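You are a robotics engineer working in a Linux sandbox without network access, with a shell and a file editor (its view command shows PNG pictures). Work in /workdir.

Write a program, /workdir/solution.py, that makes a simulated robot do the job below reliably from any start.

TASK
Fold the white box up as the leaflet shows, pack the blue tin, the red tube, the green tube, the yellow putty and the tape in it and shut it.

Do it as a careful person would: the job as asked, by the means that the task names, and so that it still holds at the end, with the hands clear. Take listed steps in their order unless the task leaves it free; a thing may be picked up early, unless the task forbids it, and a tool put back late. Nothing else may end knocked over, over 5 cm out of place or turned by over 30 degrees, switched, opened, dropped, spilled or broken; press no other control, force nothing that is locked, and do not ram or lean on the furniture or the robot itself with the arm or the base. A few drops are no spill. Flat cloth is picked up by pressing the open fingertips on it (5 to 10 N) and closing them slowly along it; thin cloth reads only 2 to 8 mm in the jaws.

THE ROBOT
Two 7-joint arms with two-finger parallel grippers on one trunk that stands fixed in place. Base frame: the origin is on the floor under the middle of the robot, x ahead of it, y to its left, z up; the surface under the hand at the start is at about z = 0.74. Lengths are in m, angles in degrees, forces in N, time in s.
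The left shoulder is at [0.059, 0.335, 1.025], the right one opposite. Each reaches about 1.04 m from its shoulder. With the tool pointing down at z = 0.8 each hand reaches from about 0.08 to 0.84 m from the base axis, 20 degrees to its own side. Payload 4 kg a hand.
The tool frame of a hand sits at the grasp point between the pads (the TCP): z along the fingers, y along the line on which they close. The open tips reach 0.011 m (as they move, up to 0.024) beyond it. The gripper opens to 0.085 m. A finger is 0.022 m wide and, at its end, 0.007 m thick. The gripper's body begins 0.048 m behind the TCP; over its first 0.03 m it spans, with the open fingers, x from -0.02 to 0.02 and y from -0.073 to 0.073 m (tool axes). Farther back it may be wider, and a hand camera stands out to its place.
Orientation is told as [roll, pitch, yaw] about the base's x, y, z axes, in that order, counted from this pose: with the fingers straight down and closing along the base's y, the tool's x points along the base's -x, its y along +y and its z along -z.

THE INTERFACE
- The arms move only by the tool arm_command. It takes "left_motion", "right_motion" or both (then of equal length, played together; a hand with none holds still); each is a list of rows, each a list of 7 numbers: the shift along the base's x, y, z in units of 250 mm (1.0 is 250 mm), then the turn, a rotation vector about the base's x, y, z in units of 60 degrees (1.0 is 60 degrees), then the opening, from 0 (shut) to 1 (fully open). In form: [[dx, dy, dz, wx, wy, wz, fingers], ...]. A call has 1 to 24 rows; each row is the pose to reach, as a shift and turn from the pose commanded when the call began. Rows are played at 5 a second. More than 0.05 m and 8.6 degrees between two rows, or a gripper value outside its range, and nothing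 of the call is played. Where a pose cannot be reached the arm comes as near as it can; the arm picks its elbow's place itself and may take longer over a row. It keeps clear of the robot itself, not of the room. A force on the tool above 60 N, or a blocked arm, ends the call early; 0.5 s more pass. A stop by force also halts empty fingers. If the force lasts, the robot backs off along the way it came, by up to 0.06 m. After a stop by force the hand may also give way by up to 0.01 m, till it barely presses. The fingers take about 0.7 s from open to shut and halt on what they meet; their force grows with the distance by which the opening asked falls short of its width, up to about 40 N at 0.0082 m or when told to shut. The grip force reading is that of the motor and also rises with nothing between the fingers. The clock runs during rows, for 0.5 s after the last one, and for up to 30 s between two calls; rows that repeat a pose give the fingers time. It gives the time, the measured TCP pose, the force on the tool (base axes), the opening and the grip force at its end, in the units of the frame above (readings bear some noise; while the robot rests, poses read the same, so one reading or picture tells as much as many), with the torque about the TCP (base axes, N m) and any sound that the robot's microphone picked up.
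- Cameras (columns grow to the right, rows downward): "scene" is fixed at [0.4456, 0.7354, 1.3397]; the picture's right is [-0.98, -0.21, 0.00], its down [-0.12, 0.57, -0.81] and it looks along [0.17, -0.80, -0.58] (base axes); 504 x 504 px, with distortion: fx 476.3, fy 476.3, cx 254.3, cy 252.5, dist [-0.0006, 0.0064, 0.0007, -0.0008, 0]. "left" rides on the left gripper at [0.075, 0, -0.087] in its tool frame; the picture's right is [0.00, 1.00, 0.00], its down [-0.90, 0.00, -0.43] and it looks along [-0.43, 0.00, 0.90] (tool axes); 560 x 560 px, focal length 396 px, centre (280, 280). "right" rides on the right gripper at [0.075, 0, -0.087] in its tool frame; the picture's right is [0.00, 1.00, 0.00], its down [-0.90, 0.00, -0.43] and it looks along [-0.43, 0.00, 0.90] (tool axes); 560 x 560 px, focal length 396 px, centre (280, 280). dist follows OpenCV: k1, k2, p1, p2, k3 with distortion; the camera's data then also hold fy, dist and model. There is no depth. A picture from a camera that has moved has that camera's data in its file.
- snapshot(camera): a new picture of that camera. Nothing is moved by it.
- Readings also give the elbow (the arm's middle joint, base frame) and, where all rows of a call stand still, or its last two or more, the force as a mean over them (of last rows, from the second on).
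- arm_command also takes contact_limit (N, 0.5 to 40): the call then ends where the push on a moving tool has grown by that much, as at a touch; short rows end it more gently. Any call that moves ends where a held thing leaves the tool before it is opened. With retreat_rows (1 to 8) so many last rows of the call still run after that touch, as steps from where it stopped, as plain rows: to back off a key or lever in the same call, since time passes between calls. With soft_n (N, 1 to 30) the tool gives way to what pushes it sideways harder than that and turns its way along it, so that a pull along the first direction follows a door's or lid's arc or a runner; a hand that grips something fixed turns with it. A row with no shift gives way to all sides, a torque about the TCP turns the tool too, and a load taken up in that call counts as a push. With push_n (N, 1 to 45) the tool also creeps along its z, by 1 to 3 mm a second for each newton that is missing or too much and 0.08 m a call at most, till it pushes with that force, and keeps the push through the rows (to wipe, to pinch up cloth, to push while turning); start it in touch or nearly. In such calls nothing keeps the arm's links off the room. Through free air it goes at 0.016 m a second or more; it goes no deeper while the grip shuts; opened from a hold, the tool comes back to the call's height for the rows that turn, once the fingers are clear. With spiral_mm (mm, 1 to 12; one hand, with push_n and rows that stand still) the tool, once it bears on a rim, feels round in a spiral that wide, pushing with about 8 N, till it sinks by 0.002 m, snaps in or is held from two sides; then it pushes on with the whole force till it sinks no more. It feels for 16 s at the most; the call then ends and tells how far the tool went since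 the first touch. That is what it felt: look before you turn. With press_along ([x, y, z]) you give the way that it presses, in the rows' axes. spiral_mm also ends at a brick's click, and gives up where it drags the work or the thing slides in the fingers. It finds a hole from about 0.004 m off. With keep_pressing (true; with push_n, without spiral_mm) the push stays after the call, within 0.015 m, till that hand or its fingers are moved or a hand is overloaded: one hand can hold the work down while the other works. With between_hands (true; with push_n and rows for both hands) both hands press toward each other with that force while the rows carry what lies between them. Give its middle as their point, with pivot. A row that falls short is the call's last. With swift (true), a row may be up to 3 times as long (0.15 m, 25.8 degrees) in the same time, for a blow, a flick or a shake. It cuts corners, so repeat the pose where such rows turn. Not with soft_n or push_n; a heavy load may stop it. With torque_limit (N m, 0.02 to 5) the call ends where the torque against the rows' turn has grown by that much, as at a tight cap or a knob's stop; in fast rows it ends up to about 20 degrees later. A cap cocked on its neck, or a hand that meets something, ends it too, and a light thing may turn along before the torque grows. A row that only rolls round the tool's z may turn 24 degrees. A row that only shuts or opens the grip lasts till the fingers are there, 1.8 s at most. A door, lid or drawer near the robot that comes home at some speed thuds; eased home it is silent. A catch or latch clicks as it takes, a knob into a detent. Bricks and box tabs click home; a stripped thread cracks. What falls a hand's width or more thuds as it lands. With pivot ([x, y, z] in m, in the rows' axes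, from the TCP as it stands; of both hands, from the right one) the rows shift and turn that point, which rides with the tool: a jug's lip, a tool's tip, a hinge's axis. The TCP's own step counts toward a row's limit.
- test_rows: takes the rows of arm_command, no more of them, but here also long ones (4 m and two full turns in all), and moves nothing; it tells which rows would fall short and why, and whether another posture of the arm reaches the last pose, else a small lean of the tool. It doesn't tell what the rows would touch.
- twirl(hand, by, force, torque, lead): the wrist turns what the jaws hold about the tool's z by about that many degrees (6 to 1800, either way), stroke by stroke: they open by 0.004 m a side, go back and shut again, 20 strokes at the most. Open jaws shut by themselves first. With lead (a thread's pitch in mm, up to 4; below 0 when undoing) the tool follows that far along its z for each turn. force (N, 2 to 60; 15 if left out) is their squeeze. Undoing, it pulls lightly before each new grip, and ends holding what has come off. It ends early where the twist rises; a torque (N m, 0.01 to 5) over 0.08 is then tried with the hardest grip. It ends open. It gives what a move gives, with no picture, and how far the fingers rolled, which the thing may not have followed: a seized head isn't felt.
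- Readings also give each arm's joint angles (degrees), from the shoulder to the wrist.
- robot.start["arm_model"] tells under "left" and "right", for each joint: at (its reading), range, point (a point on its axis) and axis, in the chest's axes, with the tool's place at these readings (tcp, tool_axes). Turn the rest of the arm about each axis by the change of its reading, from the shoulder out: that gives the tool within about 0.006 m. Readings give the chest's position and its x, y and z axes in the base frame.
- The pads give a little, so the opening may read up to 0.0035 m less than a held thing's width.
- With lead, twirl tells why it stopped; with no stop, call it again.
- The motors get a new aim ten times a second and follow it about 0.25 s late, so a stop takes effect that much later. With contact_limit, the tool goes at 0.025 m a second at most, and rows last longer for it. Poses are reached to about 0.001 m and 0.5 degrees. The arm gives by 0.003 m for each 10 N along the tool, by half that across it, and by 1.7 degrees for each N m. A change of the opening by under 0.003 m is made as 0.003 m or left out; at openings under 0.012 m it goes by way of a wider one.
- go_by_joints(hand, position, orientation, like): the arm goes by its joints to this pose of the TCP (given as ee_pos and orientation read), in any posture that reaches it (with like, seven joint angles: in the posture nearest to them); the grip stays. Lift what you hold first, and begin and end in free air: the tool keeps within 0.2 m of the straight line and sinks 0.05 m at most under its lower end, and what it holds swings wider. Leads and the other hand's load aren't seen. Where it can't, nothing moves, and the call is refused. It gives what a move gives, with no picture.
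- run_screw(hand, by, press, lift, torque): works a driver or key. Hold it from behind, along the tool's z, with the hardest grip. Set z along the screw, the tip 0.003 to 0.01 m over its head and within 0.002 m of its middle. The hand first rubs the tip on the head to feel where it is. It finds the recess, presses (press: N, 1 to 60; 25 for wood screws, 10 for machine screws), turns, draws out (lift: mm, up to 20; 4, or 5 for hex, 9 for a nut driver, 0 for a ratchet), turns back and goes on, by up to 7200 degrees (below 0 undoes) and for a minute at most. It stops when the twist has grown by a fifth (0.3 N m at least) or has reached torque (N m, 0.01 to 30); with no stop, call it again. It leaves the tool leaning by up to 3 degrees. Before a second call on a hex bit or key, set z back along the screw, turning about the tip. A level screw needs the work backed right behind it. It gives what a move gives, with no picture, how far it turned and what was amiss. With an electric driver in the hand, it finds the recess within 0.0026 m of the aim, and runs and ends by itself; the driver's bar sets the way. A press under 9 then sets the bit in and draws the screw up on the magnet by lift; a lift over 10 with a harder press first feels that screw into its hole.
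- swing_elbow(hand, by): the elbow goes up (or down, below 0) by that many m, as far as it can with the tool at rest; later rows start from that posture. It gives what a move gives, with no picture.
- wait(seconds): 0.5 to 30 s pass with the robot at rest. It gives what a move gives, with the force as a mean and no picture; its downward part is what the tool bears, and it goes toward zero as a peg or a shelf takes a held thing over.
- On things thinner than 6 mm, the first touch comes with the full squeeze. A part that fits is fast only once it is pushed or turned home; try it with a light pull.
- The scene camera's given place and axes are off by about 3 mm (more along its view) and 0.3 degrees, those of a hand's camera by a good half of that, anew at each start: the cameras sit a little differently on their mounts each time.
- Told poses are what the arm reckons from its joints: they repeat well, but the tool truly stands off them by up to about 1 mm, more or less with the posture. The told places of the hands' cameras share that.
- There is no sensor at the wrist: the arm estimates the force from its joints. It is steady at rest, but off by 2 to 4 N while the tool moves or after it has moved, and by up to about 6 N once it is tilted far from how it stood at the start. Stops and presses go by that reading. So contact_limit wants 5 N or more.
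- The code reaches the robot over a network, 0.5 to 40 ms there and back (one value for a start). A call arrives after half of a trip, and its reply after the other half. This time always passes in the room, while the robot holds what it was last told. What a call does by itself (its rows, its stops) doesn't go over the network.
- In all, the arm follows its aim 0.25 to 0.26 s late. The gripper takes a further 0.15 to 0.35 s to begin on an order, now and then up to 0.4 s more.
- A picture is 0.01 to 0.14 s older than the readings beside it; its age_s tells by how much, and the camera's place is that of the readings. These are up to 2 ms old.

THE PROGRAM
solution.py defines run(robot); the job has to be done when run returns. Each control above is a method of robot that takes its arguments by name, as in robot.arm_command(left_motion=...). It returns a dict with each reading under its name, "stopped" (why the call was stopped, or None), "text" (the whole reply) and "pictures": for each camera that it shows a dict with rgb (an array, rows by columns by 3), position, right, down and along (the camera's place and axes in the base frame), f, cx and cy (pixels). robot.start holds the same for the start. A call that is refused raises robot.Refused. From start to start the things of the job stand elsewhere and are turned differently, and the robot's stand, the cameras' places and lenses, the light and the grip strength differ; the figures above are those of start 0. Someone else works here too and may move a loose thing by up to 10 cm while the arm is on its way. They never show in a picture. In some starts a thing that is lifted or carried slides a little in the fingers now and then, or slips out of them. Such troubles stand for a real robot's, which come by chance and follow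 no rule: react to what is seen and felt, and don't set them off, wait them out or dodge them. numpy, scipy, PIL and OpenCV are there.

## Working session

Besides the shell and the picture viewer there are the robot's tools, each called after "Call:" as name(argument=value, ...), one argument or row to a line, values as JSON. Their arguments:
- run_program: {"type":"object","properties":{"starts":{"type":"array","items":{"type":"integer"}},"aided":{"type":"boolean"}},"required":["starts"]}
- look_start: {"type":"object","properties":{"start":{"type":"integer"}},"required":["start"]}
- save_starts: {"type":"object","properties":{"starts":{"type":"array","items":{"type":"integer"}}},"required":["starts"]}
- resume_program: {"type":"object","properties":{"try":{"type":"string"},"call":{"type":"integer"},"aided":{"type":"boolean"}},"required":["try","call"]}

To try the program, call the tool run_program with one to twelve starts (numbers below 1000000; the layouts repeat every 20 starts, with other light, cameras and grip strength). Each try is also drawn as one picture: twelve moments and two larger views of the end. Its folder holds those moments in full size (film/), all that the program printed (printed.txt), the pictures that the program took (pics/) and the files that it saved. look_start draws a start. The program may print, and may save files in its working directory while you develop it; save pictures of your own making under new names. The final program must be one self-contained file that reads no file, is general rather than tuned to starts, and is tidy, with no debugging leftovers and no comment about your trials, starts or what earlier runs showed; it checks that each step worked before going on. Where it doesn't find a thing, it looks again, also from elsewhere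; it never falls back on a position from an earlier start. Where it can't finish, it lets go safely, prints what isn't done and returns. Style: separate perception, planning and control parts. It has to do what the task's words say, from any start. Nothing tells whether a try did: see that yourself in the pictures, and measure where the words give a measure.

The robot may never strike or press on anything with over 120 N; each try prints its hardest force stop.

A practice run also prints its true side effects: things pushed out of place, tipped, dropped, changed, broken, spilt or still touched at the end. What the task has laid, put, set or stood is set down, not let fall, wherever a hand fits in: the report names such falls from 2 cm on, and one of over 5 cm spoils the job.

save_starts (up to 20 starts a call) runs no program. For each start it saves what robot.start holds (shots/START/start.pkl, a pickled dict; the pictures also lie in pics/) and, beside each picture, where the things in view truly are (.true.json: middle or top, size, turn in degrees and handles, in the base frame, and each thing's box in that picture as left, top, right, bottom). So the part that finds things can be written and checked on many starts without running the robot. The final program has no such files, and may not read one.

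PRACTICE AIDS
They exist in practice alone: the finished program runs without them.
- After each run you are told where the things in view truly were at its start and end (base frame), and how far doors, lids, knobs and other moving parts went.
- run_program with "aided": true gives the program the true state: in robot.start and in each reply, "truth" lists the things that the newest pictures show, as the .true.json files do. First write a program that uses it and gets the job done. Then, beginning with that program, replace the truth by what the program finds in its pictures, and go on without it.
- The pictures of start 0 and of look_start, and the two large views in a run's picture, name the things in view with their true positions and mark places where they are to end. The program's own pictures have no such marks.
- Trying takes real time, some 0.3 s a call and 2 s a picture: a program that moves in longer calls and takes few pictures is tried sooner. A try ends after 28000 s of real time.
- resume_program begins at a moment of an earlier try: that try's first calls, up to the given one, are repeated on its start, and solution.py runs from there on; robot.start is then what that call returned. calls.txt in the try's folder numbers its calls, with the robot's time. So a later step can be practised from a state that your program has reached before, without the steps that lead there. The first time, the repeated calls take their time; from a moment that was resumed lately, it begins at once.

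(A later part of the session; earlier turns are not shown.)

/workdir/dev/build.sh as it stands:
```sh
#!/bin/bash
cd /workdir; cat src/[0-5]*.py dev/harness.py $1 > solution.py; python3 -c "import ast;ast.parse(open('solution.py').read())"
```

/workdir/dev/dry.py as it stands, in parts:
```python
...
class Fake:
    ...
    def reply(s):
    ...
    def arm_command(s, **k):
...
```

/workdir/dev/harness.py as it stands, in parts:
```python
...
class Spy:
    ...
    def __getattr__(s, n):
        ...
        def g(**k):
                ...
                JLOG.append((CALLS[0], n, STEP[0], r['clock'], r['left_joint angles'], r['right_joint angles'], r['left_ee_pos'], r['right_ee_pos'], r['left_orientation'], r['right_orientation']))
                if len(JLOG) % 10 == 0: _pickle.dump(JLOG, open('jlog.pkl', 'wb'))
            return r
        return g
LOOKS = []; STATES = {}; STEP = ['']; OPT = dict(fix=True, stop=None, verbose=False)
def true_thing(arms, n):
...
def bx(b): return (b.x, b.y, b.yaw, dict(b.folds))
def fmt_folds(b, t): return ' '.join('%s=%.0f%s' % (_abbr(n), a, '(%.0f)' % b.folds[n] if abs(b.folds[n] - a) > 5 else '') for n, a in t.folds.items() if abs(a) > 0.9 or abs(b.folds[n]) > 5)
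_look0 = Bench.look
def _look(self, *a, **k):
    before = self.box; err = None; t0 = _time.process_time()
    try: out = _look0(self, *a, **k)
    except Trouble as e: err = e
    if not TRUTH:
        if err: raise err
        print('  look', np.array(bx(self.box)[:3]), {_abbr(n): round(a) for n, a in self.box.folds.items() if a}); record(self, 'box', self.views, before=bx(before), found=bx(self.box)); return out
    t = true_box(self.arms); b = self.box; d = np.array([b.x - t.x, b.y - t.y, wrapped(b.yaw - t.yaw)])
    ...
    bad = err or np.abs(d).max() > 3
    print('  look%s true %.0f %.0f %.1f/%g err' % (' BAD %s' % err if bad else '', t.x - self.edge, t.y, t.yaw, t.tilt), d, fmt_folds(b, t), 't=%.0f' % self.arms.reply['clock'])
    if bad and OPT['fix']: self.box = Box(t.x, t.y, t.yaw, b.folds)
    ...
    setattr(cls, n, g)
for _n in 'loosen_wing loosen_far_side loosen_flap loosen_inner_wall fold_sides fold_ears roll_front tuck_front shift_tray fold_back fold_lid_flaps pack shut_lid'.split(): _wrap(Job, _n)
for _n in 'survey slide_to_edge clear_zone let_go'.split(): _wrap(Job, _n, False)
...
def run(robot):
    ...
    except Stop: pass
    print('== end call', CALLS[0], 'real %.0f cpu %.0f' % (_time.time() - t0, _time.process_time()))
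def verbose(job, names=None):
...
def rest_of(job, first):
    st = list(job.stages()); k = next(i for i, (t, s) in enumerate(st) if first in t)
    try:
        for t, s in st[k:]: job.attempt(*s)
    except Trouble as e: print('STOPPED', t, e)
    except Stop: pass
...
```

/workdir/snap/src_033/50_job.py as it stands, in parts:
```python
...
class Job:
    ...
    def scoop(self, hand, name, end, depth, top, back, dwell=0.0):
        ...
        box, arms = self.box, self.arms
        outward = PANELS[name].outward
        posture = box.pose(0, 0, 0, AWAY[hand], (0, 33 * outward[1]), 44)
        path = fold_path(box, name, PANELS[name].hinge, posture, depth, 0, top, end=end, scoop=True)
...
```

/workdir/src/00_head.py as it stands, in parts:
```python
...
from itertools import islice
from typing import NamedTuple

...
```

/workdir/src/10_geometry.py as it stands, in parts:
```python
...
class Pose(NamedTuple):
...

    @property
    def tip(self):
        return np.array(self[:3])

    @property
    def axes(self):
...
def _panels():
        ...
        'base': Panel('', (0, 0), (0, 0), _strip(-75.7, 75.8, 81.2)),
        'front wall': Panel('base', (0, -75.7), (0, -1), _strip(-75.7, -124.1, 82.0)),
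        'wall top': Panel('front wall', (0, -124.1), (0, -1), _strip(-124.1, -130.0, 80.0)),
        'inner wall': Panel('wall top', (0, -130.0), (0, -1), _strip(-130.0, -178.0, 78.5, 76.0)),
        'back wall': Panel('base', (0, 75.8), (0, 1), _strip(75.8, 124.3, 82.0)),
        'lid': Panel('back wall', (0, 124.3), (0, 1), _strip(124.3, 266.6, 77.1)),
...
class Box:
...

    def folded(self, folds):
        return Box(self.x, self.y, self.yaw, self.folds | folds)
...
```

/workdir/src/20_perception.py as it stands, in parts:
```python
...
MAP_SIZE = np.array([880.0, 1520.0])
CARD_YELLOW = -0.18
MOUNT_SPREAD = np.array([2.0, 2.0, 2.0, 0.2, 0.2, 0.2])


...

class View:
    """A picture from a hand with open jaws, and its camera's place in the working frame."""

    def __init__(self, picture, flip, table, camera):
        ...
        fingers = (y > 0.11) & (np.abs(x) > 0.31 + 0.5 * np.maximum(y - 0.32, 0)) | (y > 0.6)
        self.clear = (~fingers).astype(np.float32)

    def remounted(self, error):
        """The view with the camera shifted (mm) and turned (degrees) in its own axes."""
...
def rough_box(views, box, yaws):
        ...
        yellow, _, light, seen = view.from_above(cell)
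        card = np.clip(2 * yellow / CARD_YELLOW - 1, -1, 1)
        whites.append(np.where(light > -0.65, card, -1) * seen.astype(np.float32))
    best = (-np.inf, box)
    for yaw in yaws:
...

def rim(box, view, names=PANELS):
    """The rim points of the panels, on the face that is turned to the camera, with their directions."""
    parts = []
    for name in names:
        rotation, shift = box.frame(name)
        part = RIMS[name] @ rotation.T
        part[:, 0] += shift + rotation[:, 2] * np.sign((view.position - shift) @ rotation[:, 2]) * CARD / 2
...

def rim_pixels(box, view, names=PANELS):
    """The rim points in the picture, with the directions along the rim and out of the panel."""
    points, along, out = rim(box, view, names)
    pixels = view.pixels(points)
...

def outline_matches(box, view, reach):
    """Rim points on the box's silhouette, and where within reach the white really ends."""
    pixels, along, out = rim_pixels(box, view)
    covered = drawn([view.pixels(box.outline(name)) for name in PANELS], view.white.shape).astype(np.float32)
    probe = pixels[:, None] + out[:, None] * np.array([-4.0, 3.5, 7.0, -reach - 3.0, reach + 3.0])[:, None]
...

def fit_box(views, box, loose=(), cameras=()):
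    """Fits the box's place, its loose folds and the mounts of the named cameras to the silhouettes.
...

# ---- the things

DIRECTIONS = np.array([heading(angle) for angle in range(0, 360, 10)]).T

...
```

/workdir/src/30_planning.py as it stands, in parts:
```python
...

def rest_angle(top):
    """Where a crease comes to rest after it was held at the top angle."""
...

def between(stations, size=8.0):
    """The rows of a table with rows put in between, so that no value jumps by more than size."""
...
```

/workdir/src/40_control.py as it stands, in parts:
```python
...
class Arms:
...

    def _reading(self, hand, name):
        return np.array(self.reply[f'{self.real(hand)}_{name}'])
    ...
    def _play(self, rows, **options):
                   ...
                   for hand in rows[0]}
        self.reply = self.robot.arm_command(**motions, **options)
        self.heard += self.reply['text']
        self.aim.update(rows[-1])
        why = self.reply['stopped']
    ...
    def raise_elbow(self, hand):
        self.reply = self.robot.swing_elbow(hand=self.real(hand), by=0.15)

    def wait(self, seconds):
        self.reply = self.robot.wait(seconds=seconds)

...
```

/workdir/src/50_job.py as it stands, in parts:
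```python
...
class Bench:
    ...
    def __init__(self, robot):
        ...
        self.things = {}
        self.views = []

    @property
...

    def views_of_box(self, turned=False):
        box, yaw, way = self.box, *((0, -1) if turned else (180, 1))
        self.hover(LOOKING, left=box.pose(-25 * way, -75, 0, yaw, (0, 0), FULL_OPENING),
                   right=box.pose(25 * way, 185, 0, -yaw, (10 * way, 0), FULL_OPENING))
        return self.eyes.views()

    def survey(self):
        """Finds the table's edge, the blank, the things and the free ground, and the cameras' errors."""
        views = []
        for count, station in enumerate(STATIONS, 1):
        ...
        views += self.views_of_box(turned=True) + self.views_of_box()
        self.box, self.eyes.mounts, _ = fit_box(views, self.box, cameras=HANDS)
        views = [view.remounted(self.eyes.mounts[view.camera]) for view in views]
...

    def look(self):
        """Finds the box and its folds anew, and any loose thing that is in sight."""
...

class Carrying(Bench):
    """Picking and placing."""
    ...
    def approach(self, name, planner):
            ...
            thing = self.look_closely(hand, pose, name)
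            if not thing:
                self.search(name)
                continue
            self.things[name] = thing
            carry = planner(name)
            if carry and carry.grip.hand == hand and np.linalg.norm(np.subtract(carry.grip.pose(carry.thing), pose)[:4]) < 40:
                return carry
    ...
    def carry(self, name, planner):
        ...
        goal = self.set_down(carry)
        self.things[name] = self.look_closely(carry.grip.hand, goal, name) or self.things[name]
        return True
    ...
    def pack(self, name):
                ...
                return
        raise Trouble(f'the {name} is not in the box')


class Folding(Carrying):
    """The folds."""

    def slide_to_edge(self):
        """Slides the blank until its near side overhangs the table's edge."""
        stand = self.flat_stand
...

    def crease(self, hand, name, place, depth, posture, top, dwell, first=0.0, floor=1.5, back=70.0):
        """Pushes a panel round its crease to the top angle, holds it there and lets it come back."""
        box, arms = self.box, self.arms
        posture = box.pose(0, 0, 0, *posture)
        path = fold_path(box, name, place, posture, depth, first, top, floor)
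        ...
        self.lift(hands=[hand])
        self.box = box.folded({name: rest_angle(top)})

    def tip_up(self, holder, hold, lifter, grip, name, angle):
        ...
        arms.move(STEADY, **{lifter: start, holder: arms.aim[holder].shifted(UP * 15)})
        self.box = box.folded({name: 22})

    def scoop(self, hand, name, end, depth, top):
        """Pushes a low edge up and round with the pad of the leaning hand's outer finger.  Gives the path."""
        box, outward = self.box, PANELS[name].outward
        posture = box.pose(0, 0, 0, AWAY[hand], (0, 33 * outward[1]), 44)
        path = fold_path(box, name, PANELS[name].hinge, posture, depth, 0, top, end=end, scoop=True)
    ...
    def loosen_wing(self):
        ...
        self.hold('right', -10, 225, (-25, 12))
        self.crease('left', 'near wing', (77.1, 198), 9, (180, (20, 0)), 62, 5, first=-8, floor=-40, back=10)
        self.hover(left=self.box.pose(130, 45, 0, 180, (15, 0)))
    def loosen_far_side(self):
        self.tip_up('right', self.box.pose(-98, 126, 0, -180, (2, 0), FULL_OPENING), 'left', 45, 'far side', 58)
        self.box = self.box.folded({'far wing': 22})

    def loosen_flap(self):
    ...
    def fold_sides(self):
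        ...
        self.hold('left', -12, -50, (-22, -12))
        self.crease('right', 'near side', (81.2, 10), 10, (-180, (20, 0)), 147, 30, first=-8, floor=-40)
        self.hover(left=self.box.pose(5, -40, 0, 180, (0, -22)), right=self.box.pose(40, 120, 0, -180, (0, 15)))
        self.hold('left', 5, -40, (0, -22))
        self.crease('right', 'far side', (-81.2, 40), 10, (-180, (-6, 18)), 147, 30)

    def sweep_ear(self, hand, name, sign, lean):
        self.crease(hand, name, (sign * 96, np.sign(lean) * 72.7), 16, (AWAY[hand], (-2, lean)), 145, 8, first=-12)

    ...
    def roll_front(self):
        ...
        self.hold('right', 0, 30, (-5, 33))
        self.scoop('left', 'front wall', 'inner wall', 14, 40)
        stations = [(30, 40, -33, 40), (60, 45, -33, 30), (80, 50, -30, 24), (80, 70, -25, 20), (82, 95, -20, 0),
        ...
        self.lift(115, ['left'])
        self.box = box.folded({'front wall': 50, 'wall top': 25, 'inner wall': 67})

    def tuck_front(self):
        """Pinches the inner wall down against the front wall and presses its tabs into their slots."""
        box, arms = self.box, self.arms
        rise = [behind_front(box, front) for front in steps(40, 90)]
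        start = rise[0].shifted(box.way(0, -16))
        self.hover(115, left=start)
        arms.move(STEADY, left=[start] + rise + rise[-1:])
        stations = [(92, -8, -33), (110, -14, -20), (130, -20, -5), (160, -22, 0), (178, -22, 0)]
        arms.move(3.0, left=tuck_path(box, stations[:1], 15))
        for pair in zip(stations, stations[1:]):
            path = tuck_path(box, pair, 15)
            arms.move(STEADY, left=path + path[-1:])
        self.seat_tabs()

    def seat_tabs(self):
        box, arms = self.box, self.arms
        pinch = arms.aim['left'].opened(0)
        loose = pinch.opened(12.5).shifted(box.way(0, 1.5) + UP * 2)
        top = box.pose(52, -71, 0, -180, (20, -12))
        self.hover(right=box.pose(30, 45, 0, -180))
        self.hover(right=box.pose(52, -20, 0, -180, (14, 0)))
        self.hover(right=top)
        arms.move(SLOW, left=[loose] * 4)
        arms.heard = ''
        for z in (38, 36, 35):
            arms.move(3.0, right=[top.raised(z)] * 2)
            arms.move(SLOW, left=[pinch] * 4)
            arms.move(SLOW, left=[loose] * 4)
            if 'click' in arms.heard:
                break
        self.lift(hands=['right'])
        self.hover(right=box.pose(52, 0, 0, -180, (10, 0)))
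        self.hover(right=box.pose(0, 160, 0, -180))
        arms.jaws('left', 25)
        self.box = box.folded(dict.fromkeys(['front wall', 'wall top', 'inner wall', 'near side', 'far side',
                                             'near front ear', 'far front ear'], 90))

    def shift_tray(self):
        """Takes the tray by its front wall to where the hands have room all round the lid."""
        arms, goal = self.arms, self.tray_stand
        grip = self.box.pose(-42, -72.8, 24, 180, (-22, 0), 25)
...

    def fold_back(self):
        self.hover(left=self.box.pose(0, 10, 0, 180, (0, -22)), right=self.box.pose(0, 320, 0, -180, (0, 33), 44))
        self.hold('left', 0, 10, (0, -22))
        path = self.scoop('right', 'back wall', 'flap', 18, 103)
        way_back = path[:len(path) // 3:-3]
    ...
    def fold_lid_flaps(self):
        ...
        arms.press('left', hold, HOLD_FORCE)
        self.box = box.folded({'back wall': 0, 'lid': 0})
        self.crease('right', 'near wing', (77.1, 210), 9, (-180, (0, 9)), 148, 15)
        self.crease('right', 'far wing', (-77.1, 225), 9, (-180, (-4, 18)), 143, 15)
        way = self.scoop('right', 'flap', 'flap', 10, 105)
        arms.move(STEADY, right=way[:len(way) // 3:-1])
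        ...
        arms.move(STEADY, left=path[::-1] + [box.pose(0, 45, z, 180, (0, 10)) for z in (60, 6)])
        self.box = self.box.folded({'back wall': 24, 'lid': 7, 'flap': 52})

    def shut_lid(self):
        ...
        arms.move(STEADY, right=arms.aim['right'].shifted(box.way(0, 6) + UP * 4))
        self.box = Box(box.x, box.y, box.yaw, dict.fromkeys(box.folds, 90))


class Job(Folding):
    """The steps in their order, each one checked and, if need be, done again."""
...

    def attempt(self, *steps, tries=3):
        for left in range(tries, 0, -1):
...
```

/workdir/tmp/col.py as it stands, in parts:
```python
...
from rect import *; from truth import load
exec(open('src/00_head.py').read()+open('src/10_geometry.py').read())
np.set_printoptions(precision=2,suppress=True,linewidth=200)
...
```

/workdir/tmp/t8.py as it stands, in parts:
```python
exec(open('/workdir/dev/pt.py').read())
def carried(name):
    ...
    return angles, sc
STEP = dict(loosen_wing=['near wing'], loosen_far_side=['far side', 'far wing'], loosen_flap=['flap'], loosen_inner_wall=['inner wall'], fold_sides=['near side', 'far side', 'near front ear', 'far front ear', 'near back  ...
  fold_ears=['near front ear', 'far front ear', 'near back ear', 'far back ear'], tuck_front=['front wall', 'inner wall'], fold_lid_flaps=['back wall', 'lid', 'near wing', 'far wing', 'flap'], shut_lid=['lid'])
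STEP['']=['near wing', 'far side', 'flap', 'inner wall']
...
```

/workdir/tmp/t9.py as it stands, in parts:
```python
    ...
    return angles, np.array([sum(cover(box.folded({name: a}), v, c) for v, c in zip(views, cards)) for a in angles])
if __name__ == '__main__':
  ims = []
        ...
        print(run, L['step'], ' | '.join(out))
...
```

```bash
cd /workdir && python3 - <<'E'
p='src/20_perception.py'; s=open(p).read()
s=s.replace('''        self.clear = (~fingers).astype(np.float32)
''','''        self.clear = (~fingers).astype(np.float32)
        self.card = card_likeness(self.colour[..., 0], self.colour[..., 2], -1.1) * self.clear
''')
s=s.replace('''class View:
''','''def card_likeness(yellow, light, darkest):
    """From 1 for white card to -1 for the table or the floor."""
    return np.where(light > darkest, np.clip(2 * yellow / CARD_YELLOW - 1, -1, 1), -1)


class View:
''')
s=s.replace('''        card = np.clip(2 * yellow / CARD_YELLOW - 1, -1, 1)
        whites.append(np.where(light > -0.65, card, -1) * seen.astype(np.float32))
''','''        whites.append(card_likeness(yellow, light, -0.65) * seen.astype(np.float32))
''')
s=s.replace('''def outline_matches(box, view, reach):''','''def silhouette(box, view):
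    return drawn([view.pixels(box.outline(name)) for name in PANELS], view.white.shape)


def outline_matches(box, view, reach):''')
s=s.replace("covered = drawn([view.pixels(box.outline(name)) for name in PANELS], view.white.shape).astype(np.float32)","covered = silhouette(box, view).astype(np.float32)")
s=s.replace('''# ---- the things

DIRECTIONS''','''def card_covered(box, views):
    """How many more pixels of card than of anything else lie in the box's silhouettes."""
    return sum(np.vdot(view.card, silhouette(box, view)) for view in views)


def refolded(views, box):
    """The box with the one fold changed that the silhouettes speak most against, or None if all agree."""
    angles = np.arange(-12, 104, 4)
    best = (150.0, None)
    for name in box.bent:
        trials = [box.folded({name: angle}) for angle in angles]
        covered = np.array([card_covered(trial, views) for trial in trials])
        gain = covered.max() - covered[np.abs(angles - box.folds[name]) <= 7].max()
        if gain > best[0]:
            best = (gain, trials[covered.argmax()])
    return best[1]


def find_box(views, box, yaws):
    """The box's place and folds, or None.  It is looked for with its folds as thought, then in its old place."""
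    found = []
    for trial in (rough_box(views, box, yaws), box):
        trial, _, share = fit_box(views, trial, trial.bent)
        changes = 0
        while changes < 8 and (other := refolded(views, trial)):
            trial, _, share = fit_box(views, other, trial.bent)
            changes += 1
        found += [trial] * (share > 0.4)
        if found and not changes:
            break
    return max(found, key=lambda trial: card_covered(trial, views), default=None)


# ---- the things

DIRECTIONS''')
open(p,'w').write(s)
p='src/10_geometry.py'; s=open(p).read()
s=s.replace('''    def folded(self, folds):''','''    @property
    def bent(self):
        return [name for name, angle in self.folds.items() if angle]

    def folded(self, folds):''')
open(p,'w').write(s)
E
cat > tmp/t10.py <<'E'
exec(open('/workdir/dev/pt.py').read())
def ab(n): return ''.join(w[0] for w in n.split()) if ' ' in n else n
EARS=['near front ear', 'far front ear', 'near back ear', 'far back ear']
E=[('',{}),('loosen_wing',{'near wing':34}),('loosen_far_side',{'far side':23,'far wing':22}),('loosen_flap',{'flap':17}),('loosen_inner_wall',{'inner wall':17}),
 ('fold_sides',{'near side':86,'far side':86}|dict.fromkeys(EARS,-6)),('fold_ears',dict.fromkeys(EARS,84)|{'near side':83,'far side':83}),
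 ('tuck_front',dict.fromkeys(['front wall','wall top','inner wall','near side','far side']+EARS[:2],90)),('shift_tray',{}),
 ('fold_lid_flaps',{'back wall':24,'lid':7,'flap':52,'near wing':86,'far wing':84}),('pack',{}),('shut_lid',dict.fromkeys(list(PANELS)[1:],90))]
EXP={}; f={}
for n,d in E: f=f|d; EXP[n]=f
order=[n for n,_ in E]
if __name__=='__main__':
 ahead=int(sys.argv[1])
 for run in sys.argv[2:]:
    done=set()
    for L in looks(run):
        if L['kind']!='box' or L['step'] in done or L['step'] not in EXP: continue
        done.add(L['step']); k=order.index(L['step'])+ahead
        if k>=len(order) or (ahead and not E[k][1]): continue
        views,pics=views_of(L); t=Box(*L['true']); t0=time.time()
        exp=Box(*(L['true'][:3] if ahead else L['before'][:3]),EXP[order[k]]); b=find_box(views,exp,exp.yaw+np.arange(-24,25,4))
        if not b: print(run,L['step'],'None'); continue
        print(run[4:],L['step'],'>',order[k] if ahead else '',np.array([b.x-t.x,b.y-t.y,b.yaw-t.yaw]),'was',np.subtract(L['found'][:3],L['true'][:3]),' '.join('%s %.0f(%.0f)'%(ab(n),b.folds[n],t.folds[n]) for n in b.folds if abs(b.folds[n]-t.folds[n])>5 or (ahead and n in E[k][1])),'%.1fs'%(time.time()-t0))
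E
time timeout 550 python3 tmp/t10.py 0 037_start9 038_start14 038_start2
```

```text
Traceback (most recent call last):
  File "/workdir/tmp/t10.py", line 20, in <module>
    exp=Box(*(L['true'][:3] if ahead else L['before'][:3]),EXP[order[k]]); b=find_box(views,exp,exp.yaw+np.arange(-24,25,4))
                                                                             ~~~~~~~~^^^^^^^^^^^^^^^^^^^^^^^^^^^^^^^^^^^^^^^
  File "<string>", line 524, in find_box
TypeError: can't multiply sequence by non-int of type 'numpy.bool'

real	0m1.098s
user	0m1.142s
sys	0m0.076s
```

```bash
cd /workdir && time timeout 550 python3 tmp/t10.py 1 037_start9 038_start14 038_start2
```

```text
Traceback (most recent call last):
  File "/workdir/tmp/t10.py", line 20, in <module>
    exp=Box(*(L['true'][:3] if ahead else L['before'][:3]),EXP[order[k]]); b=find_box(views,exp,exp.yaw+np.arange(-24,25,4))
                                                                             ~~~~~~~~^^^^^^^^^^^^^^^^^^^^^^^^^^^^^^^^^^^^^^^
  File "<string>", line 524, in find_box
TypeError: can't multiply sequence by non-int of type 'numpy.bool'

real	0m1.826s
user	0m1.925s
sys	0m0.064s
```

```bash
cd /workdir && python3 - <<'E'
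p='src/20_perception.py'; s=open(p).read()
s=s.replace('''        found += [trial] * (share > 0.4)
        if found and not changes:
            break
''','''        if share > 0.4:
            found.append(trial)
            if not changes:
                break
''')
open(p,'w').write(s)
E
export OMP_NUM_THREADS=1; (timeout 550 python3 tmp/t10.py 1 037_start9 038_start14 038_start2 > tmp/o1.txt 2>&1 &) ; timeout 550 python3 tmp/t10.py 0 037_start9 038_start14 038_start2; sleep 45; echo; cat tmp/o1.txt
```

```text
start9 tuck_front >  [-2.2  0.1  0.7] was [1.3 0.8 0. ] wt 93(84) 0.6s

Traceback (most recent call last):
  File "/workdir/tmp/t10.py", line 20, in <module>
    exp=Box(*(L['true'][:3] if ahead else L['before'][:3]),EXP[order[k]]); b=find_box(views,exp,exp.yaw+np.arange(-24,25,4))
                                                                             ~~~~~~~~^^^^^^^^^^^^^^^^^^^^^^^^^^^^^^^^^^^^^^^
  File "<string>", line 521, in find_box
  File "<string>", line 509, in refolded
ValueError: zero-size array to reduction operation maximum which has no identityTraceback (most recent call last):
  File "/workdir/tmp/t10.py", line 20, in <module>
    exp=Box(*(L['true'][:3] if ahead else L['before'][:3]),EXP[order[k]]); b=find_box(views,exp,exp.yaw+np.arange(-24,25,4))
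                                                                             ~~~~~~~~^^^^^^^^^^^^^^^^^^^^^^^^^^^^^^^^^^^^^^^
  File "<string>", line 521, in find_box
  File "<string>", line 509, in refolded
    return umr_maximum(a, axis, None, out, keepdims, initial, where)
ValueError: zero-size array to reduction operation maximum which has no identity
```

```bash
cd /workdir && sed -i 's/fit_box(views, trial, trial.bent)/fit_box(views, trial)/; s/fit_box(views, other, trial.bent)/fit_box(views, other)/' src/20_perception.py
export OMP_NUM_THREADS=1; (timeout 550 python3 tmp/t10.py 1 037_start9 038_start14 038_start2 > tmp/o1.txt 2>&1 &) ; timeout 550 python3 tmp/t10.py 0 037_start9 038_start14 038_start2; sleep 25; echo; cat tmp/o1.txt
```

```text
start9 tuck_front >  [1.3 0.8 0. ] was [1.3 0.8 0. ] wt 90(84) 0.5s
start9 shift_tray >  [1.9 1.  0.1] was [1.9 1.1 0.1] wt 90(82) iw 90(97) 0.5s
start9 fold_lid_flaps >  [ 1.7  0.7 -0.4] was [ 1.7  0.7 -0.2] wt 90(82) iw 90(97) nw 96(88) 1.6s
start9 pack >  [ 1.5  0.6 -0.1] was [ 1.5  0.6 -0.1] wt 90(82) iw 90(97) 0.5s
start9 shut_lid >  [1.9 0.4 0.3] was [1.9 0.4 0.3] wt 90(82) iw 90(97) 0.5s
start14  >  [ 0.3 -0.1 -0.1] was [ 0.3 -0.1 -0.1]  0.2s
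start14 loosen_wing >  [-0.   0.3 -0. ] was [-0.   0.2 -0. ]  0.2s
start14 loosen_far_side >  [-0.2 -0.  -0. ] was [ 1.4 -0.1 -0.3]  0.2s
start14 loosen_flap >  [0.  0.  0.1] was [ 1.7 -0.4 -0.3]  0.3s
start14 loosen_inner_wall >  [0.  0.3 0.1] was [ 2.   0.1 -0.3]  0.3s
start14 fold_sides >  [1.1 0.2 0. ] was [1.2 0.1 0.1]  0.4s
start14 fold_ears >  [1.3 0.2 0. ] was [ 1.2 -0.1  0. ]  0.4s
start14 tuck_front >  [ 0.3  1.2 -0.2] was [ 0.3  1.2 -0.2] wt 90(84) iw 90(95) 0.5s
start14 shift_tray >  [1.6 1.6 0. ] was [1.6 1.7 0.1] wt 90(82) iw 90(97) 0.5s
start14 fold_lid_flaps >  [ -1.2 -14.3   0.3] was [ -0.8 -14.   -0. ] wt 90(82) iw 90(97) bw -12(30) lid 7(0) flap 88(54) 2.4s
start14 pack >  [ 1.7 26.4  1.4] was [ 0.2 38.2  3.2] wt 90(82) iw 90(97) bw -4(32) lid 7(-2) fw 100(86) 3.8s
start14 shut_lid >  [ 0.4 -6.2  0.1] was [ 1.  -6.2  0.4] wt 90(82) iw 90(97) bw -12(32) lid 32(-2) nbe 90(84) fbe 90(84) 3.6s
start2  >  [ 0.8 -2.3  0.1] was [ 0.8 -2.3  0.1]  0.2s
start2 loosen_wing >  [ 0.9 -2.4  0.1] was [ 0.9 -2.4  0.1]  0.2s
start2 loosen_far_side >  [ 0.7 -2.5  0.2] was [ 2.1 -2.5 -0. ]  0.2s
start2 loosen_flap >  [ 0.5 -2.6  0.2] was [ 2.4 -3.1 -0.1]  0.2s
start2 loosen_inner_wall >  [ 0.7 -2.   0.2] was [ 2.4 -2.2 -0.1]  0.3s
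start2 fold_sides >  [ 1.2 -3.   0.3] was [ 1.3 -3.4  0.3] nfe -6(-12) nbe -6(-12) 0.4s
start2 fold_ears >  [ 1.3 -2.8  0.2] was [ 1.8 -3.   0.2]  0.4s
start2 tuck_front >  [-0.8 -4.3 -0.2] was [-0.5 -1.8 -0.2] fw 36(50) wt 90(24) iw 12(68) ffe 90(84) fw -12(23) 3.9s

start9 shift_tray > fold_lid_flaps [1.9 1.3 0.4] was [1.9 1.1 0.1] wt 90(82) iw 90(97) bw 0(-0) lid 7(0) flap -12(19) nw 4(34) fw 40(23) 5.3s
start9 pack > shut_lid [1.6 0.5 0.5] was [ 1.5  0.6 -0.1] fw 90(90) wt 90(82) iw 90(97) bw -12(21) lid 36(9) flap 60(54) ns 90(89) nfe 90(90) nbe 90(82) nw 64(88) fs 90(89) ffe 90(90) fbe 90(83) fw 80(86) 5.5s
start14  > loosen_wing [ 0.3 -0.1 -0.1] was [ 0.3 -0.1 -0.1] nw 34(0) 0.2s
start14 loosen_wing > loosen_far_side [-0.   0.3 -0.1] was [-0.   0.2 -0. ] fs 0(0) fw 22(1) 0.5s
start14 loosen_far_side > loosen_flap [-0.2 -0.3 -0. ] was [ 1.4 -0.1 -0.3] flap -4(0) 0.6s
start14 loosen_flap > loosen_inner_wall [ 0.1 -0.1  0. ] was [ 1.7 -0.4 -0.3] iw 17(0) 0.3s
start14 loosen_inner_wall > fold_sides [ 1.1  0.4 -0.1] was [ 2.   0.1 -0.3] ns 8(1) nfe -6(1) nbe -6(0) fs 28(24) ffe -6(1) fbe -6(-1) 2.0s
start14 fold_sides > fold_ears [0.5 0.  0.1] was [1.2 0.1 0.1] ns 83(86) nfe -4(-8) nbe 0(-8) fs 83(85) ffe 84(-1) fbe 4(-1) 2.2s
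start14 fold_ears > tuck_front [ 3.9  0.3 -0.7] was [ 1.2 -0.1  0. ] fw 4(0) wt -12(-1) iw 40(18) ns 90(83) nfe 90(84) fs 90(82) ffe 90(83) 2.7s
start14 shift_tray > fold_lid_flaps [1.6 1.8 0.4] was [1.6 1.7 0.1] wt 90(82) iw 90(97) bw 24(0) lid 7(0) flap 16(18) nw 86(33) fw 68(23) 2.3s
start14 pack > shut_lid [1.6 4.1 0.5] was [ 0.2 38.2  3.2] fw 90(90) wt 90(82) iw 90(97) bw -12(32) lid 24(-2) flap 44(54) ns 90(89) nfe 90(90) nbe 90(84) nw -12(88) fs 90(89) ffe 90(90) fbe 90(84) fw 90(86) 3.9s
start2  > loosen_wing [ 0.8 -2.2  0.1] was [ 0.8 -2.3  0.1] nw 34(0) 0.2s
start2 loosen_wing > loosen_far_side [ 0.7 -2.4  0.1] was [ 0.9 -2.4  0.1] fs 4(0) fw 4(0) 0.7s
start2 loosen_far_side > loosen_flap [ 0.7 -2.4  0.2] was [ 2.1 -2.5 -0. ] flap 17(0) 0.2s
start2 loosen_flap > loosen_inner_wall [ 0.6 -2.7  0.2] was [ 2.4 -3.1 -0.1] iw 17(0) 0.3s
start2 loosen_inner_wall > fold_sides [ 0.9 -1.8  0.2] was [ 2.4 -2.2 -0.1] ns 4(1) nfe -6(1) nbe -6(0) fs 24(24) ffe -6(1) fbe -6(-1) 1.6s
start2 fold_sides > fold_ears [-1.7 -2.7  0.9] was [ 1.3 -3.4  0.3] ns 92(87) nfe -8(-12) nbe -8(-12) fs 83(86) ffe 0(-8) fbe 0(-8) 2.9s
start2 fold_ears > tuck_front [ 4.1 -2.5 -0.4] was [ 1.8 -3.   0.2] fw 12(0) wt -12(-1) iw 32(17) ns 90(83) nfe 90(85) fs 90(82) ffe 90(82) 2.5s
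```

```bash
cd /workdir && python3 - <<'E'
p='src/10_geometry.py'; s=open(p).read()
s=s.replace('''    @property
    def bent(self):
        return [name for name, angle in self.folds.items() if angle]

''','')
open(p,'w').write(s)

p='src/20_perception.py'; s=open(p).read()
old=s[s.index('def fit_box('):s.index('# ---- the things')]
new='''def fit_box(views, box, cameras=()):
    """Fits the box's place, and the mounts of the named cameras, to the silhouettes.

    Gives the box, the mounts' errors and the share of the silhouette that was found in its place.
    """
    start = np.array([box.x, box.y, box.yaw, *np.zeros(6 * len(cameras))])
    spread = np.array([1e3] * 3 + list(MOUNT_SPREAD) * len(cameras))

    def unpacked(values):
        errors = dict(zip(cameras, values[3:].reshape(-1, 6)))
        return (Box(*values[:3], box.folds), errors,
                [view.remounted(errors[view.camera]) if errors else view for view in views])

    def misses(values, matches):
        trial, _, seen = unpacked(values)
        return np.concatenate([np.sum((view.pixels(rim(trial, view)[0][chosen]) - ends) * out, axis=1)[found]
                               for view, (chosen, ends, out, found) in zip(seen, matches)])

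    values = start
    for reach in (10, 5, 3):
        trial, _, seen = unpacked(values)
        matches = [outline_matches(trial, view, reach) for view in seen]
        values = least_squares(lambda v: np.r_[misses(v, matches), (v - start) / spread], values, loss='cauchy',
                               f_scale=reach / 3, x_scale='jac', max_nfev=8).x
    share = np.sum(np.abs(misses(values, matches)) < 2) / max(sum(len(match[0]) for match in matches), 100)
    return *unpacked(values)[:2], share


def card_covered(box, views):
    """How many more pixels of card than of anything else lie in the box's silhouettes."""
    return sum(np.vdot(view.card, silhouette(box, view)) for view in views)


def refolded(views, box, ranges):
    """The box with the one fold changed that the silhouettes speak most against, or None if all agree."""
    best = (EVIDENCE, None)
    for name, angles in ranges.items():
        trials = [box.folded({name: angle}) for angle in angles]
        covered = np.array([card_covered(trial, views) for trial in trials])
        gain = covered.max() - covered[np.abs(angles - box.folds[name]) <= 4].max()
        if gain > best[0]:
            best = (gain, trials[covered.argmax()])
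    return best[1]


def find_box(views, box, folds):
    """The box, folded as far on its way to the given folds as the views show, or None."""
    ranges = {name: np.linspace(angle, box.folds[name], 25) for name, angle in folds.items() if angle > box.folds[name] + 6}
    trials = []
    for k in (0, 12, 24) if ranges else (0,):
        trial = box.folded(folds | {name: angles[k] for name, angles in ranges.items()})
        trial, _, share = fit_box(views, rough_box(views, trial, box.yaw + np.arange(-24, 25, 4)))
        trials.append((card_covered(trial, views) - EVIDENCE * (k > 0), share, trial))
    _, share, box = max(trials, key=lambda trial: trial[0])
    for _ in range(2 * len(ranges)):
        other = refolded(views, box, ranges)
        if not other:
            break
        box, _, share = fit_box(views, other)
    return box if share > 0.4 else None


'''
s=s.replace(old,new)
s=s.replace("CARD_YELLOW = -0.18\n","CARD_YELLOW = -0.18\nEVIDENCE = 150.0\n")
s=s.replace("def rim(box, view, names=PANELS):","def rim(box, view):").replace("    for name in names:\n        rotation, shift = box.frame(name)\n        part","    for name in PANELS:\n        rotation, shift = box.frame(name)\n        part")
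s=s.replace("def rim_pixels(box, view, names=PANELS):","def rim_pixels(box, view):").replace("rim(box, view, names)","rim(box, view)")
open(p,'w').write(s)

p='src/30_planning.py'; s=open(p).read()
s=s.replace(s[s.index('def rest_angle'):s.index('def between')],'')
open(p,'w').write(s)

p='src/40_control.py'; s=open(p).read()
s=s.replace("self.reply = self.robot.arm_command(**motions, **options)","self._call('arm_command', **motions, **options)")
s=s.replace("        self.heard += self.reply['text']\n","")
s=s.replace("self.reply = self.robot.swing_elbow(hand=self.real(hand), by=0.15)","self._call('swing_elbow', hand=self.real(hand), by=0.15)")
s=s.replace("self.reply = self.robot.wait(seconds=seconds)","self._call('wait', seconds=seconds)")
s=s.replace('''    def _reading(self''','''    def _call(self, control, **arguments):
        try:
            self.reply = getattr(self.robot, control)(**arguments)
        except self.robot.Refused as refusal:
            raise Trouble(f'the robot refused a move ({refusal})') from refusal
        self.heard += self.reply['text']

    def _reading(self''')
open(p,'w').write(s)

p='src/50_job.py'; s=open(p).read()
s=s.replace("        self.views = []\n","")
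old=s[s.index("    def views_of_box("):s.index("    def survey(")]
new='''    def views_of_box(self, turned=False):
        box, yaw, way = self.box, *((0, -1) if turned else (180, 1))
        v = [box.local(corner)[1] for name in PANELS for corner in box.outline(name)]
        middle = (min(v) + max(v)) / 2
        self.hover(LOOKING, left=box.pose(0, middle - 95, 0, yaw, (4 * way, 0), FULL_OPENING),
                   right=box.pose(-25 * way, middle + 95, 0, -yaw, (0, 0), FULL_OPENING))
        return self.eyes.views()

'''
s=s.replace(old,new)
s=s.replace("fit_box(views, self.box, cameras=HANDS)","fit_box(views, self.box, HANDS)")
old=s[s.index("    def look(self):"):s.index("class Carrying")]
new='''    def look(self, folds=None):
        """Finds the box anew, with as much of the new folds as it shows, and any loose thing in sight."""
        for station in STATIONS:
            views = self.views_of_box()
            box = find_box(views, self.box, folds or {})
            if box:
                self.box = box
                self.things = {name: find_thing(views, name) or thing for name, thing in self.things.items()}
                return
            self.box = rough_box(views + self.views_from(*station), self.box, range(90, 270, 5))
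        raise Trouble('the box is not to be seen')

    def search(self, name):
        """Looks for a thing round the box, then all over the table."""
        for station in [None] + STATIONS:
            thing = find_thing(self.views_from(*station) if station else self.views_of_box(), name)
            if thing:
                return thing
        raise Trouble(f'the {name} is not to be seen')


'''
s=s.replace(old,new)
s=s.replace('''            if not thing:
                self.search(name)
                continue
            self.things[name] = thing
            carry = planner(name)
            if carry and''','''            self.things[name] = thing or self.search(name)
            carry = thing and planner(name)
            if carry and''')
s=s.replace("self.look_closely(carry.grip.hand, goal, name) or self.things[name]","self.look_closely(carry.grip.hand, goal, name) or self.search(name)")
s=s.replace('''        raise Trouble(f'the {name} is not in the box')
''','''        raise Trouble(f'the {name} is not in the box')

    def check_packing(self):
        self.look()
        for name in THINGS:
            if not lies_in_box(self.things[name], self.box):
                self.pack(name)
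''')
s=s.replace('''    def crease(self, hand, name, place, depth, posture, top, dwell, first=0.0, floor=1.5, back=70.0):
        """Pushes a panel round its crease to the top angle, holds it there and lets it come back."""
        box, arms = self.box, self.arms
''','''    def crease(self, box, hand, name, place, depth, posture, top, dwell, first=0.0, floor=1.5, back=70.0):
        """Pushes a panel round its crease to the top angle, holds it there and lets it come back."""
        arms = self.arms
''')
s=s.replace("        self.box = box.folded({name: rest_angle(top)})\n","").replace("        self.box = box.folded({name: 22})\n","").replace("        self.box = self.box.folded({'far wing': 22})\n","")
s=s.replace('''    def scoop(self, hand, name, end, depth, top):''','''    def scoop(self, box, hand, name, end, depth, top):''').replace("        box, outward = self.box, PANELS[name].outward\n","        outward = PANELS[name].outward\n")
s=s.replace("self.crease('left', 'near wing'","self.crease(self.box, 'left', 'near wing'").replace("self.crease('right', 'near side'","self.crease(self.box, 'right', 'near side'").replace("self.crease('right', 'far side'","self.crease(self.box, 'right', 'far side'").replace("self.crease(hand, name, (sign","self.crease(self.box, hand, name, (sign")
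s=s.replace("self.scoop('left', 'front wall'","self.scoop(box, 'left', 'front wall'").replace("self.scoop('right', 'back wall'","self.scoop(self.box, 'right', 'back wall'")
for n in 'loosen_wing loosen_far_side loosen_flap loosen_inner_wall fold_sides'.split():
    s=s.replace("    def %s(self):\n"%n,"    def %s(self):\n        self.slide_to_edge()\n"%n)
s=s.replace("        self.box = box.folded({'front wall': 50, 'wall top': 25, 'inner wall': 67})\n","")
old=s[s.index("    def tuck_front("):s.index("    def fold_back(")]
new='''    def tuck_front(self):
        """Pinches the inner wall down against the front wall."""
        box, arms = self.box, self.arms
        rise = [behind_front(box, front) for front in steps(40, 90)]
        start = rise[0].shifted(box.way(0, -16))
        self.hover(115, left=start, right=box.pose(0, 30, 0, -180, (-5, 33)))
        self.hold('right', 0, 30, (-5, 33))
        arms.move(STEADY, left=[start] + rise + rise[-1:])
        stations = [(92, -8, -33), (110, -14, -20), (130, -20, -5), (160, -22, 0), (178, -22, 0)]
        arms.move(3.0, left=tuck_path(box, stations[:1], 15))
        for pair in zip(stations, stations[1:]):
            path = tuck_path(box, pair, 15)
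            arms.move(STEADY, left=path + path[-1:])
        if arms.width('left') > 13:
            raise Trouble('the inner wall did not go down')
        self.seat_tabs()

    def seat_tabs(self):
        """Presses on the pinched wall's top while the pinch is eased, until its tabs click into their slots."""
        box, arms = self.box, self.arms
        pinch = arms.aim['left'].opened(0)
        loose = pinch.opened(12.5).shifted(box.way(0, 1.5) + UP * 2)
        way = [box.pose(30, 45, 0, -180), box.pose(52, -20, 0, -180, (14, 0)), box.pose(52, -71, 0, -180, (20, -12))]
        for pose in way:
            self.hover(right=pose)
        arms.heard = ''
        arms.move(SLOW, left=[loose] * 4)
        for z in (38, 37, 36, 35):
            arms.move(3.0, right=[way[-1].raised(z)] * 2)
            arms.move(SLOW, left=[pinch] * 4)
            arms.move(SLOW, left=[loose] * 4)
            if 'click' in arms.heard:
                break
        self.hover(right=way[1])
        self.hover(right=box.pose(0, 160, 0, -180))
        arms.jaws('left', 25)

    def shift_tray(self):
        """Takes the tray by its front wall to where the hands have room all round the lid."""
        arms, goal = self.arms, self.tray_stand
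        self.clear_zone()
        grip = self.box.pose(-42, -72.8, 24, 180, (-22, 0), 25)
        self.hover(left=grip)
        arms.move(STEADY, left=[grip] + [grip.opened(0)] * 3)
        arms.move(STEADY, left=goal.pose(-42, -72.8, 24, 180, (-22, 0), 0))
        arms.jaws('left', 25)
        self.box = Box(goal.x, goal.y, goal.yaw, self.box.folds)
        self.look()
        if np.linalg.norm(self.box.point(0, 200) - goal.point(0, 200)) > 20:
            raise Trouble('the tray did not come along')

'''
s=s.replace(old,new)
s=s.replace('''        self.box = box.folded({'back wall': 0, 'lid': 0})
        self.crease('right', 'near wing',''','''        box = box.folded({'back wall': 0, 'lid': 0})
        self.crease(box, 'right', 'near wing',''').replace("self.crease('right', 'far wing'","self.crease(box, 'right', 'far wing'").replace("self.scoop('right', 'flap'","self.scoop(box, 'right', 'flap'")
s=s.replace("        self.box = self.box.folded({'back wall': 24, 'lid': 7, 'flap': 52})\n","").replace("        self.box = Box(box.x, box.y, box.yaw, dict.fromkeys(box.folds, 90))\n","")
s=s[:s.index("    def attempt(")]+'''    def attempt(self, stage):
        for _ in range(3):
            try:
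                stage.action()
                if stage.folds:
                    self.look(stage.folds)
                short = [name for name, angle in stage.folds.items() if self.box.folds[name] < angle - stage.slack]
                if not short:
                    return
                trouble = Trouble('not folded far enough: ' + ', '.join(short))
            except Trouble as error:
                trouble = error
                self.let_go()
                self.look(stage.folds)
        raise trouble

    def stages(self):
        sides = ['near side', 'far side']
        front_ears, back_ears = ['near front ear', 'far front ear'], ['near back ear', 'far back ear']
        front = ['front wall', 'wall top', 'inner wall']
        return [
            Stage('bend the near wing', self.loosen_wing, {'near wing': 34}),
            Stage('bend the far side', self.loosen_far_side, {'far side': 23, 'far wing': 22}),
            Stage('bend the flap', self.loosen_flap, {'flap': 17}, 10),
            Stage('bend the inner wall', self.loosen_inner_wall, {'inner wall': 17}, 10),
            Stage('fold the sides up', self.fold_sides, dict.fromkeys(sides, 86) | dict.fromkeys(front_ears + back_ears, -6)),
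            Stage('fold the ears in', self.fold_ears, dict.fromkeys(sides + front_ears + back_ears, 83), 25),
            Stage('raise the front wall', self.roll_front, dict(zip(front, (50, 24, 67))), 20),
            Stage('tuck the front wall in', self.tuck_front, dict.fromkeys(front + sides + front_ears, 90), 10),
            Stage('move the tray', self.shift_tray),
            Stage('fold the back wall', self.fold_back, {'back wall': 22, 'lid': 8}),
            Stage('fold the wings and the flap', self.fold_lid_flaps, {'near wing': 87, 'far wing': 86, 'flap': 53}),
            *(Stage(f'pack the {name}', partial(self.pack, name)) for name in THINGS),
            Stage('see that all is packed', self.check_packing),
            Stage('shut the lid', self.shut_lid, dict.fromkeys(['back wall', 'lid', 'flap', 'near wing', 'far wing', *back_ears], 90), 5),
        ]


def run(robot):
    job = Job(robot)
    to_do = job.stages()
    try:
        job.survey()
        while to_do:
            job.attempt(to_do[0])
            del to_do[0]
    except Trouble as trouble:
        print(f'Stopped: {trouble}.  Not done:', ', '.join(stage.title for stage in to_do))
    else:
        print('The box is folded, packed and shut.')
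'''
s=s.replace('''class Job(Folding):''','''class Stage(NamedTuple):
    """A step, the angles at which it leaves the creases, and how far short of them they may be."""
    title: str
    action: Callable
    folds: dict = {}
    slack: float = 15.0


class Job(Folding):''')
open(p,'w').write(s)
p='src/00_head.py'; s=open(p).read()
s=s.replace("from typing import NamedTuple","from typing import Callable, NamedTuple"); open(p,'w').write(s)

p='dev/harness.py'; s=open(p).read()
s=s.replace('''    before = self.box; err = None; t0 = _time.process_time()
    try: out = _look0(self, *a, **k)
    except Trouble as e: err = e
''','''    before = self.box; err = None; v0 = self.views_of_box; n = [0]
    def vb(*x): self.views = v0(*x); n[0] += 1; return self.views
    self.views_of_box = vb; self.views = None
    try: out = _look0(self, *a, **k)
    except Trouble as e: err = e
    finally: del self.views_of_box
    if n[0] != 1: print('  LOOKED', n[0], 'times')
    if not n[0]: raise err
    want = a[0] if a and a[0] else {}
    short = {_abbr(m): round(self.box.folds[m]) for m in want if abs(self.box.folds[m] - want[m]) > 0.1}
    if short: print('  SHORT', short)
''')
s=s.replace("record(self, 'box', self.views, before=bx(before),","record(self, 'box', self.views, want=want, before=bx(before),")
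s=s.replace("{_abbr(n): round(a) for n, a in self.box.folds.items() if a})","'t=%.0f' % self.arms.reply['clock'])")
s=s.replace("def fmt_folds(b, t): return ' '.join('%s=%.0f%s' % (_abbr(n), a, '(%.0f)' % b.folds[n] if abs(b.folds[n] - a) > 5 else '') for n, a in t.folds.items() if abs(a) > 0.9 or abs(b.folds[n]) > 5)",
 "def fmt_folds(b, t, want=()): return ' '.join('%s=%.0f%s' % (_abbr(n), a, '(%.0f)' % b.folds[n] if abs(b.folds[n] - a) > 5 else '') for n, a in t.folds.items() if n in want or abs(b.folds[n] - a) > 8)")
s=s.replace("fmt_folds(b, t), 't=","fmt_folds(b, t, want), 't=")
s=s.replace("OPT = dict(fix=True","OPT = dict(fix=False")
s=s.replace("fold_lid_flaps pack shut_lid'","fold_lid_flaps pack check_packing shut_lid'")
s=s.replace('''    st = list(job.stages()); k = next(i for i, (t, s) in enumerate(st) if first in t)
    try:
        for t, s in st[k:]: job.attempt(*s)
    except Trouble as e: print('STOPPED', t, e)''','''    st = job.stages(); k = next(i for i, s in enumerate(st) if first in s.title)
    try:
        for s in st[k:]: job.attempt(s)
    except Trouble as e: print('STOPPED', s.title, e)''')
s=s.replace("    print('== end call', CALLS[0], 'real","    _pickle.dump(JLOG, open('jlog.pkl', 'wb'))\n    print('== end call', CALLS[0], 'real")
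open(p,'w').write(s)
E
cat dev/e0.py; dev/build.sh dev/e0.py; python3 -m pyflakes solution.py 2>&1 | head; grep -n "Job.pack\|_wrap(Job" dev/harness.py
```

```text
python3.13: No module named pyflakes
169:for _n in 'loosen_wing loosen_far_side loosen_flap loosen_inner_wall fold_sides fold_ears roll_front tuck_front shift_tray fold_back fold_lid_flaps pack check_packing shut_lid'.split(): _wrap(Job, _n)
170:for _n in 'survey slide_to_edge clear_zone let_go'.split(): _wrap(Job, _n, False)
```

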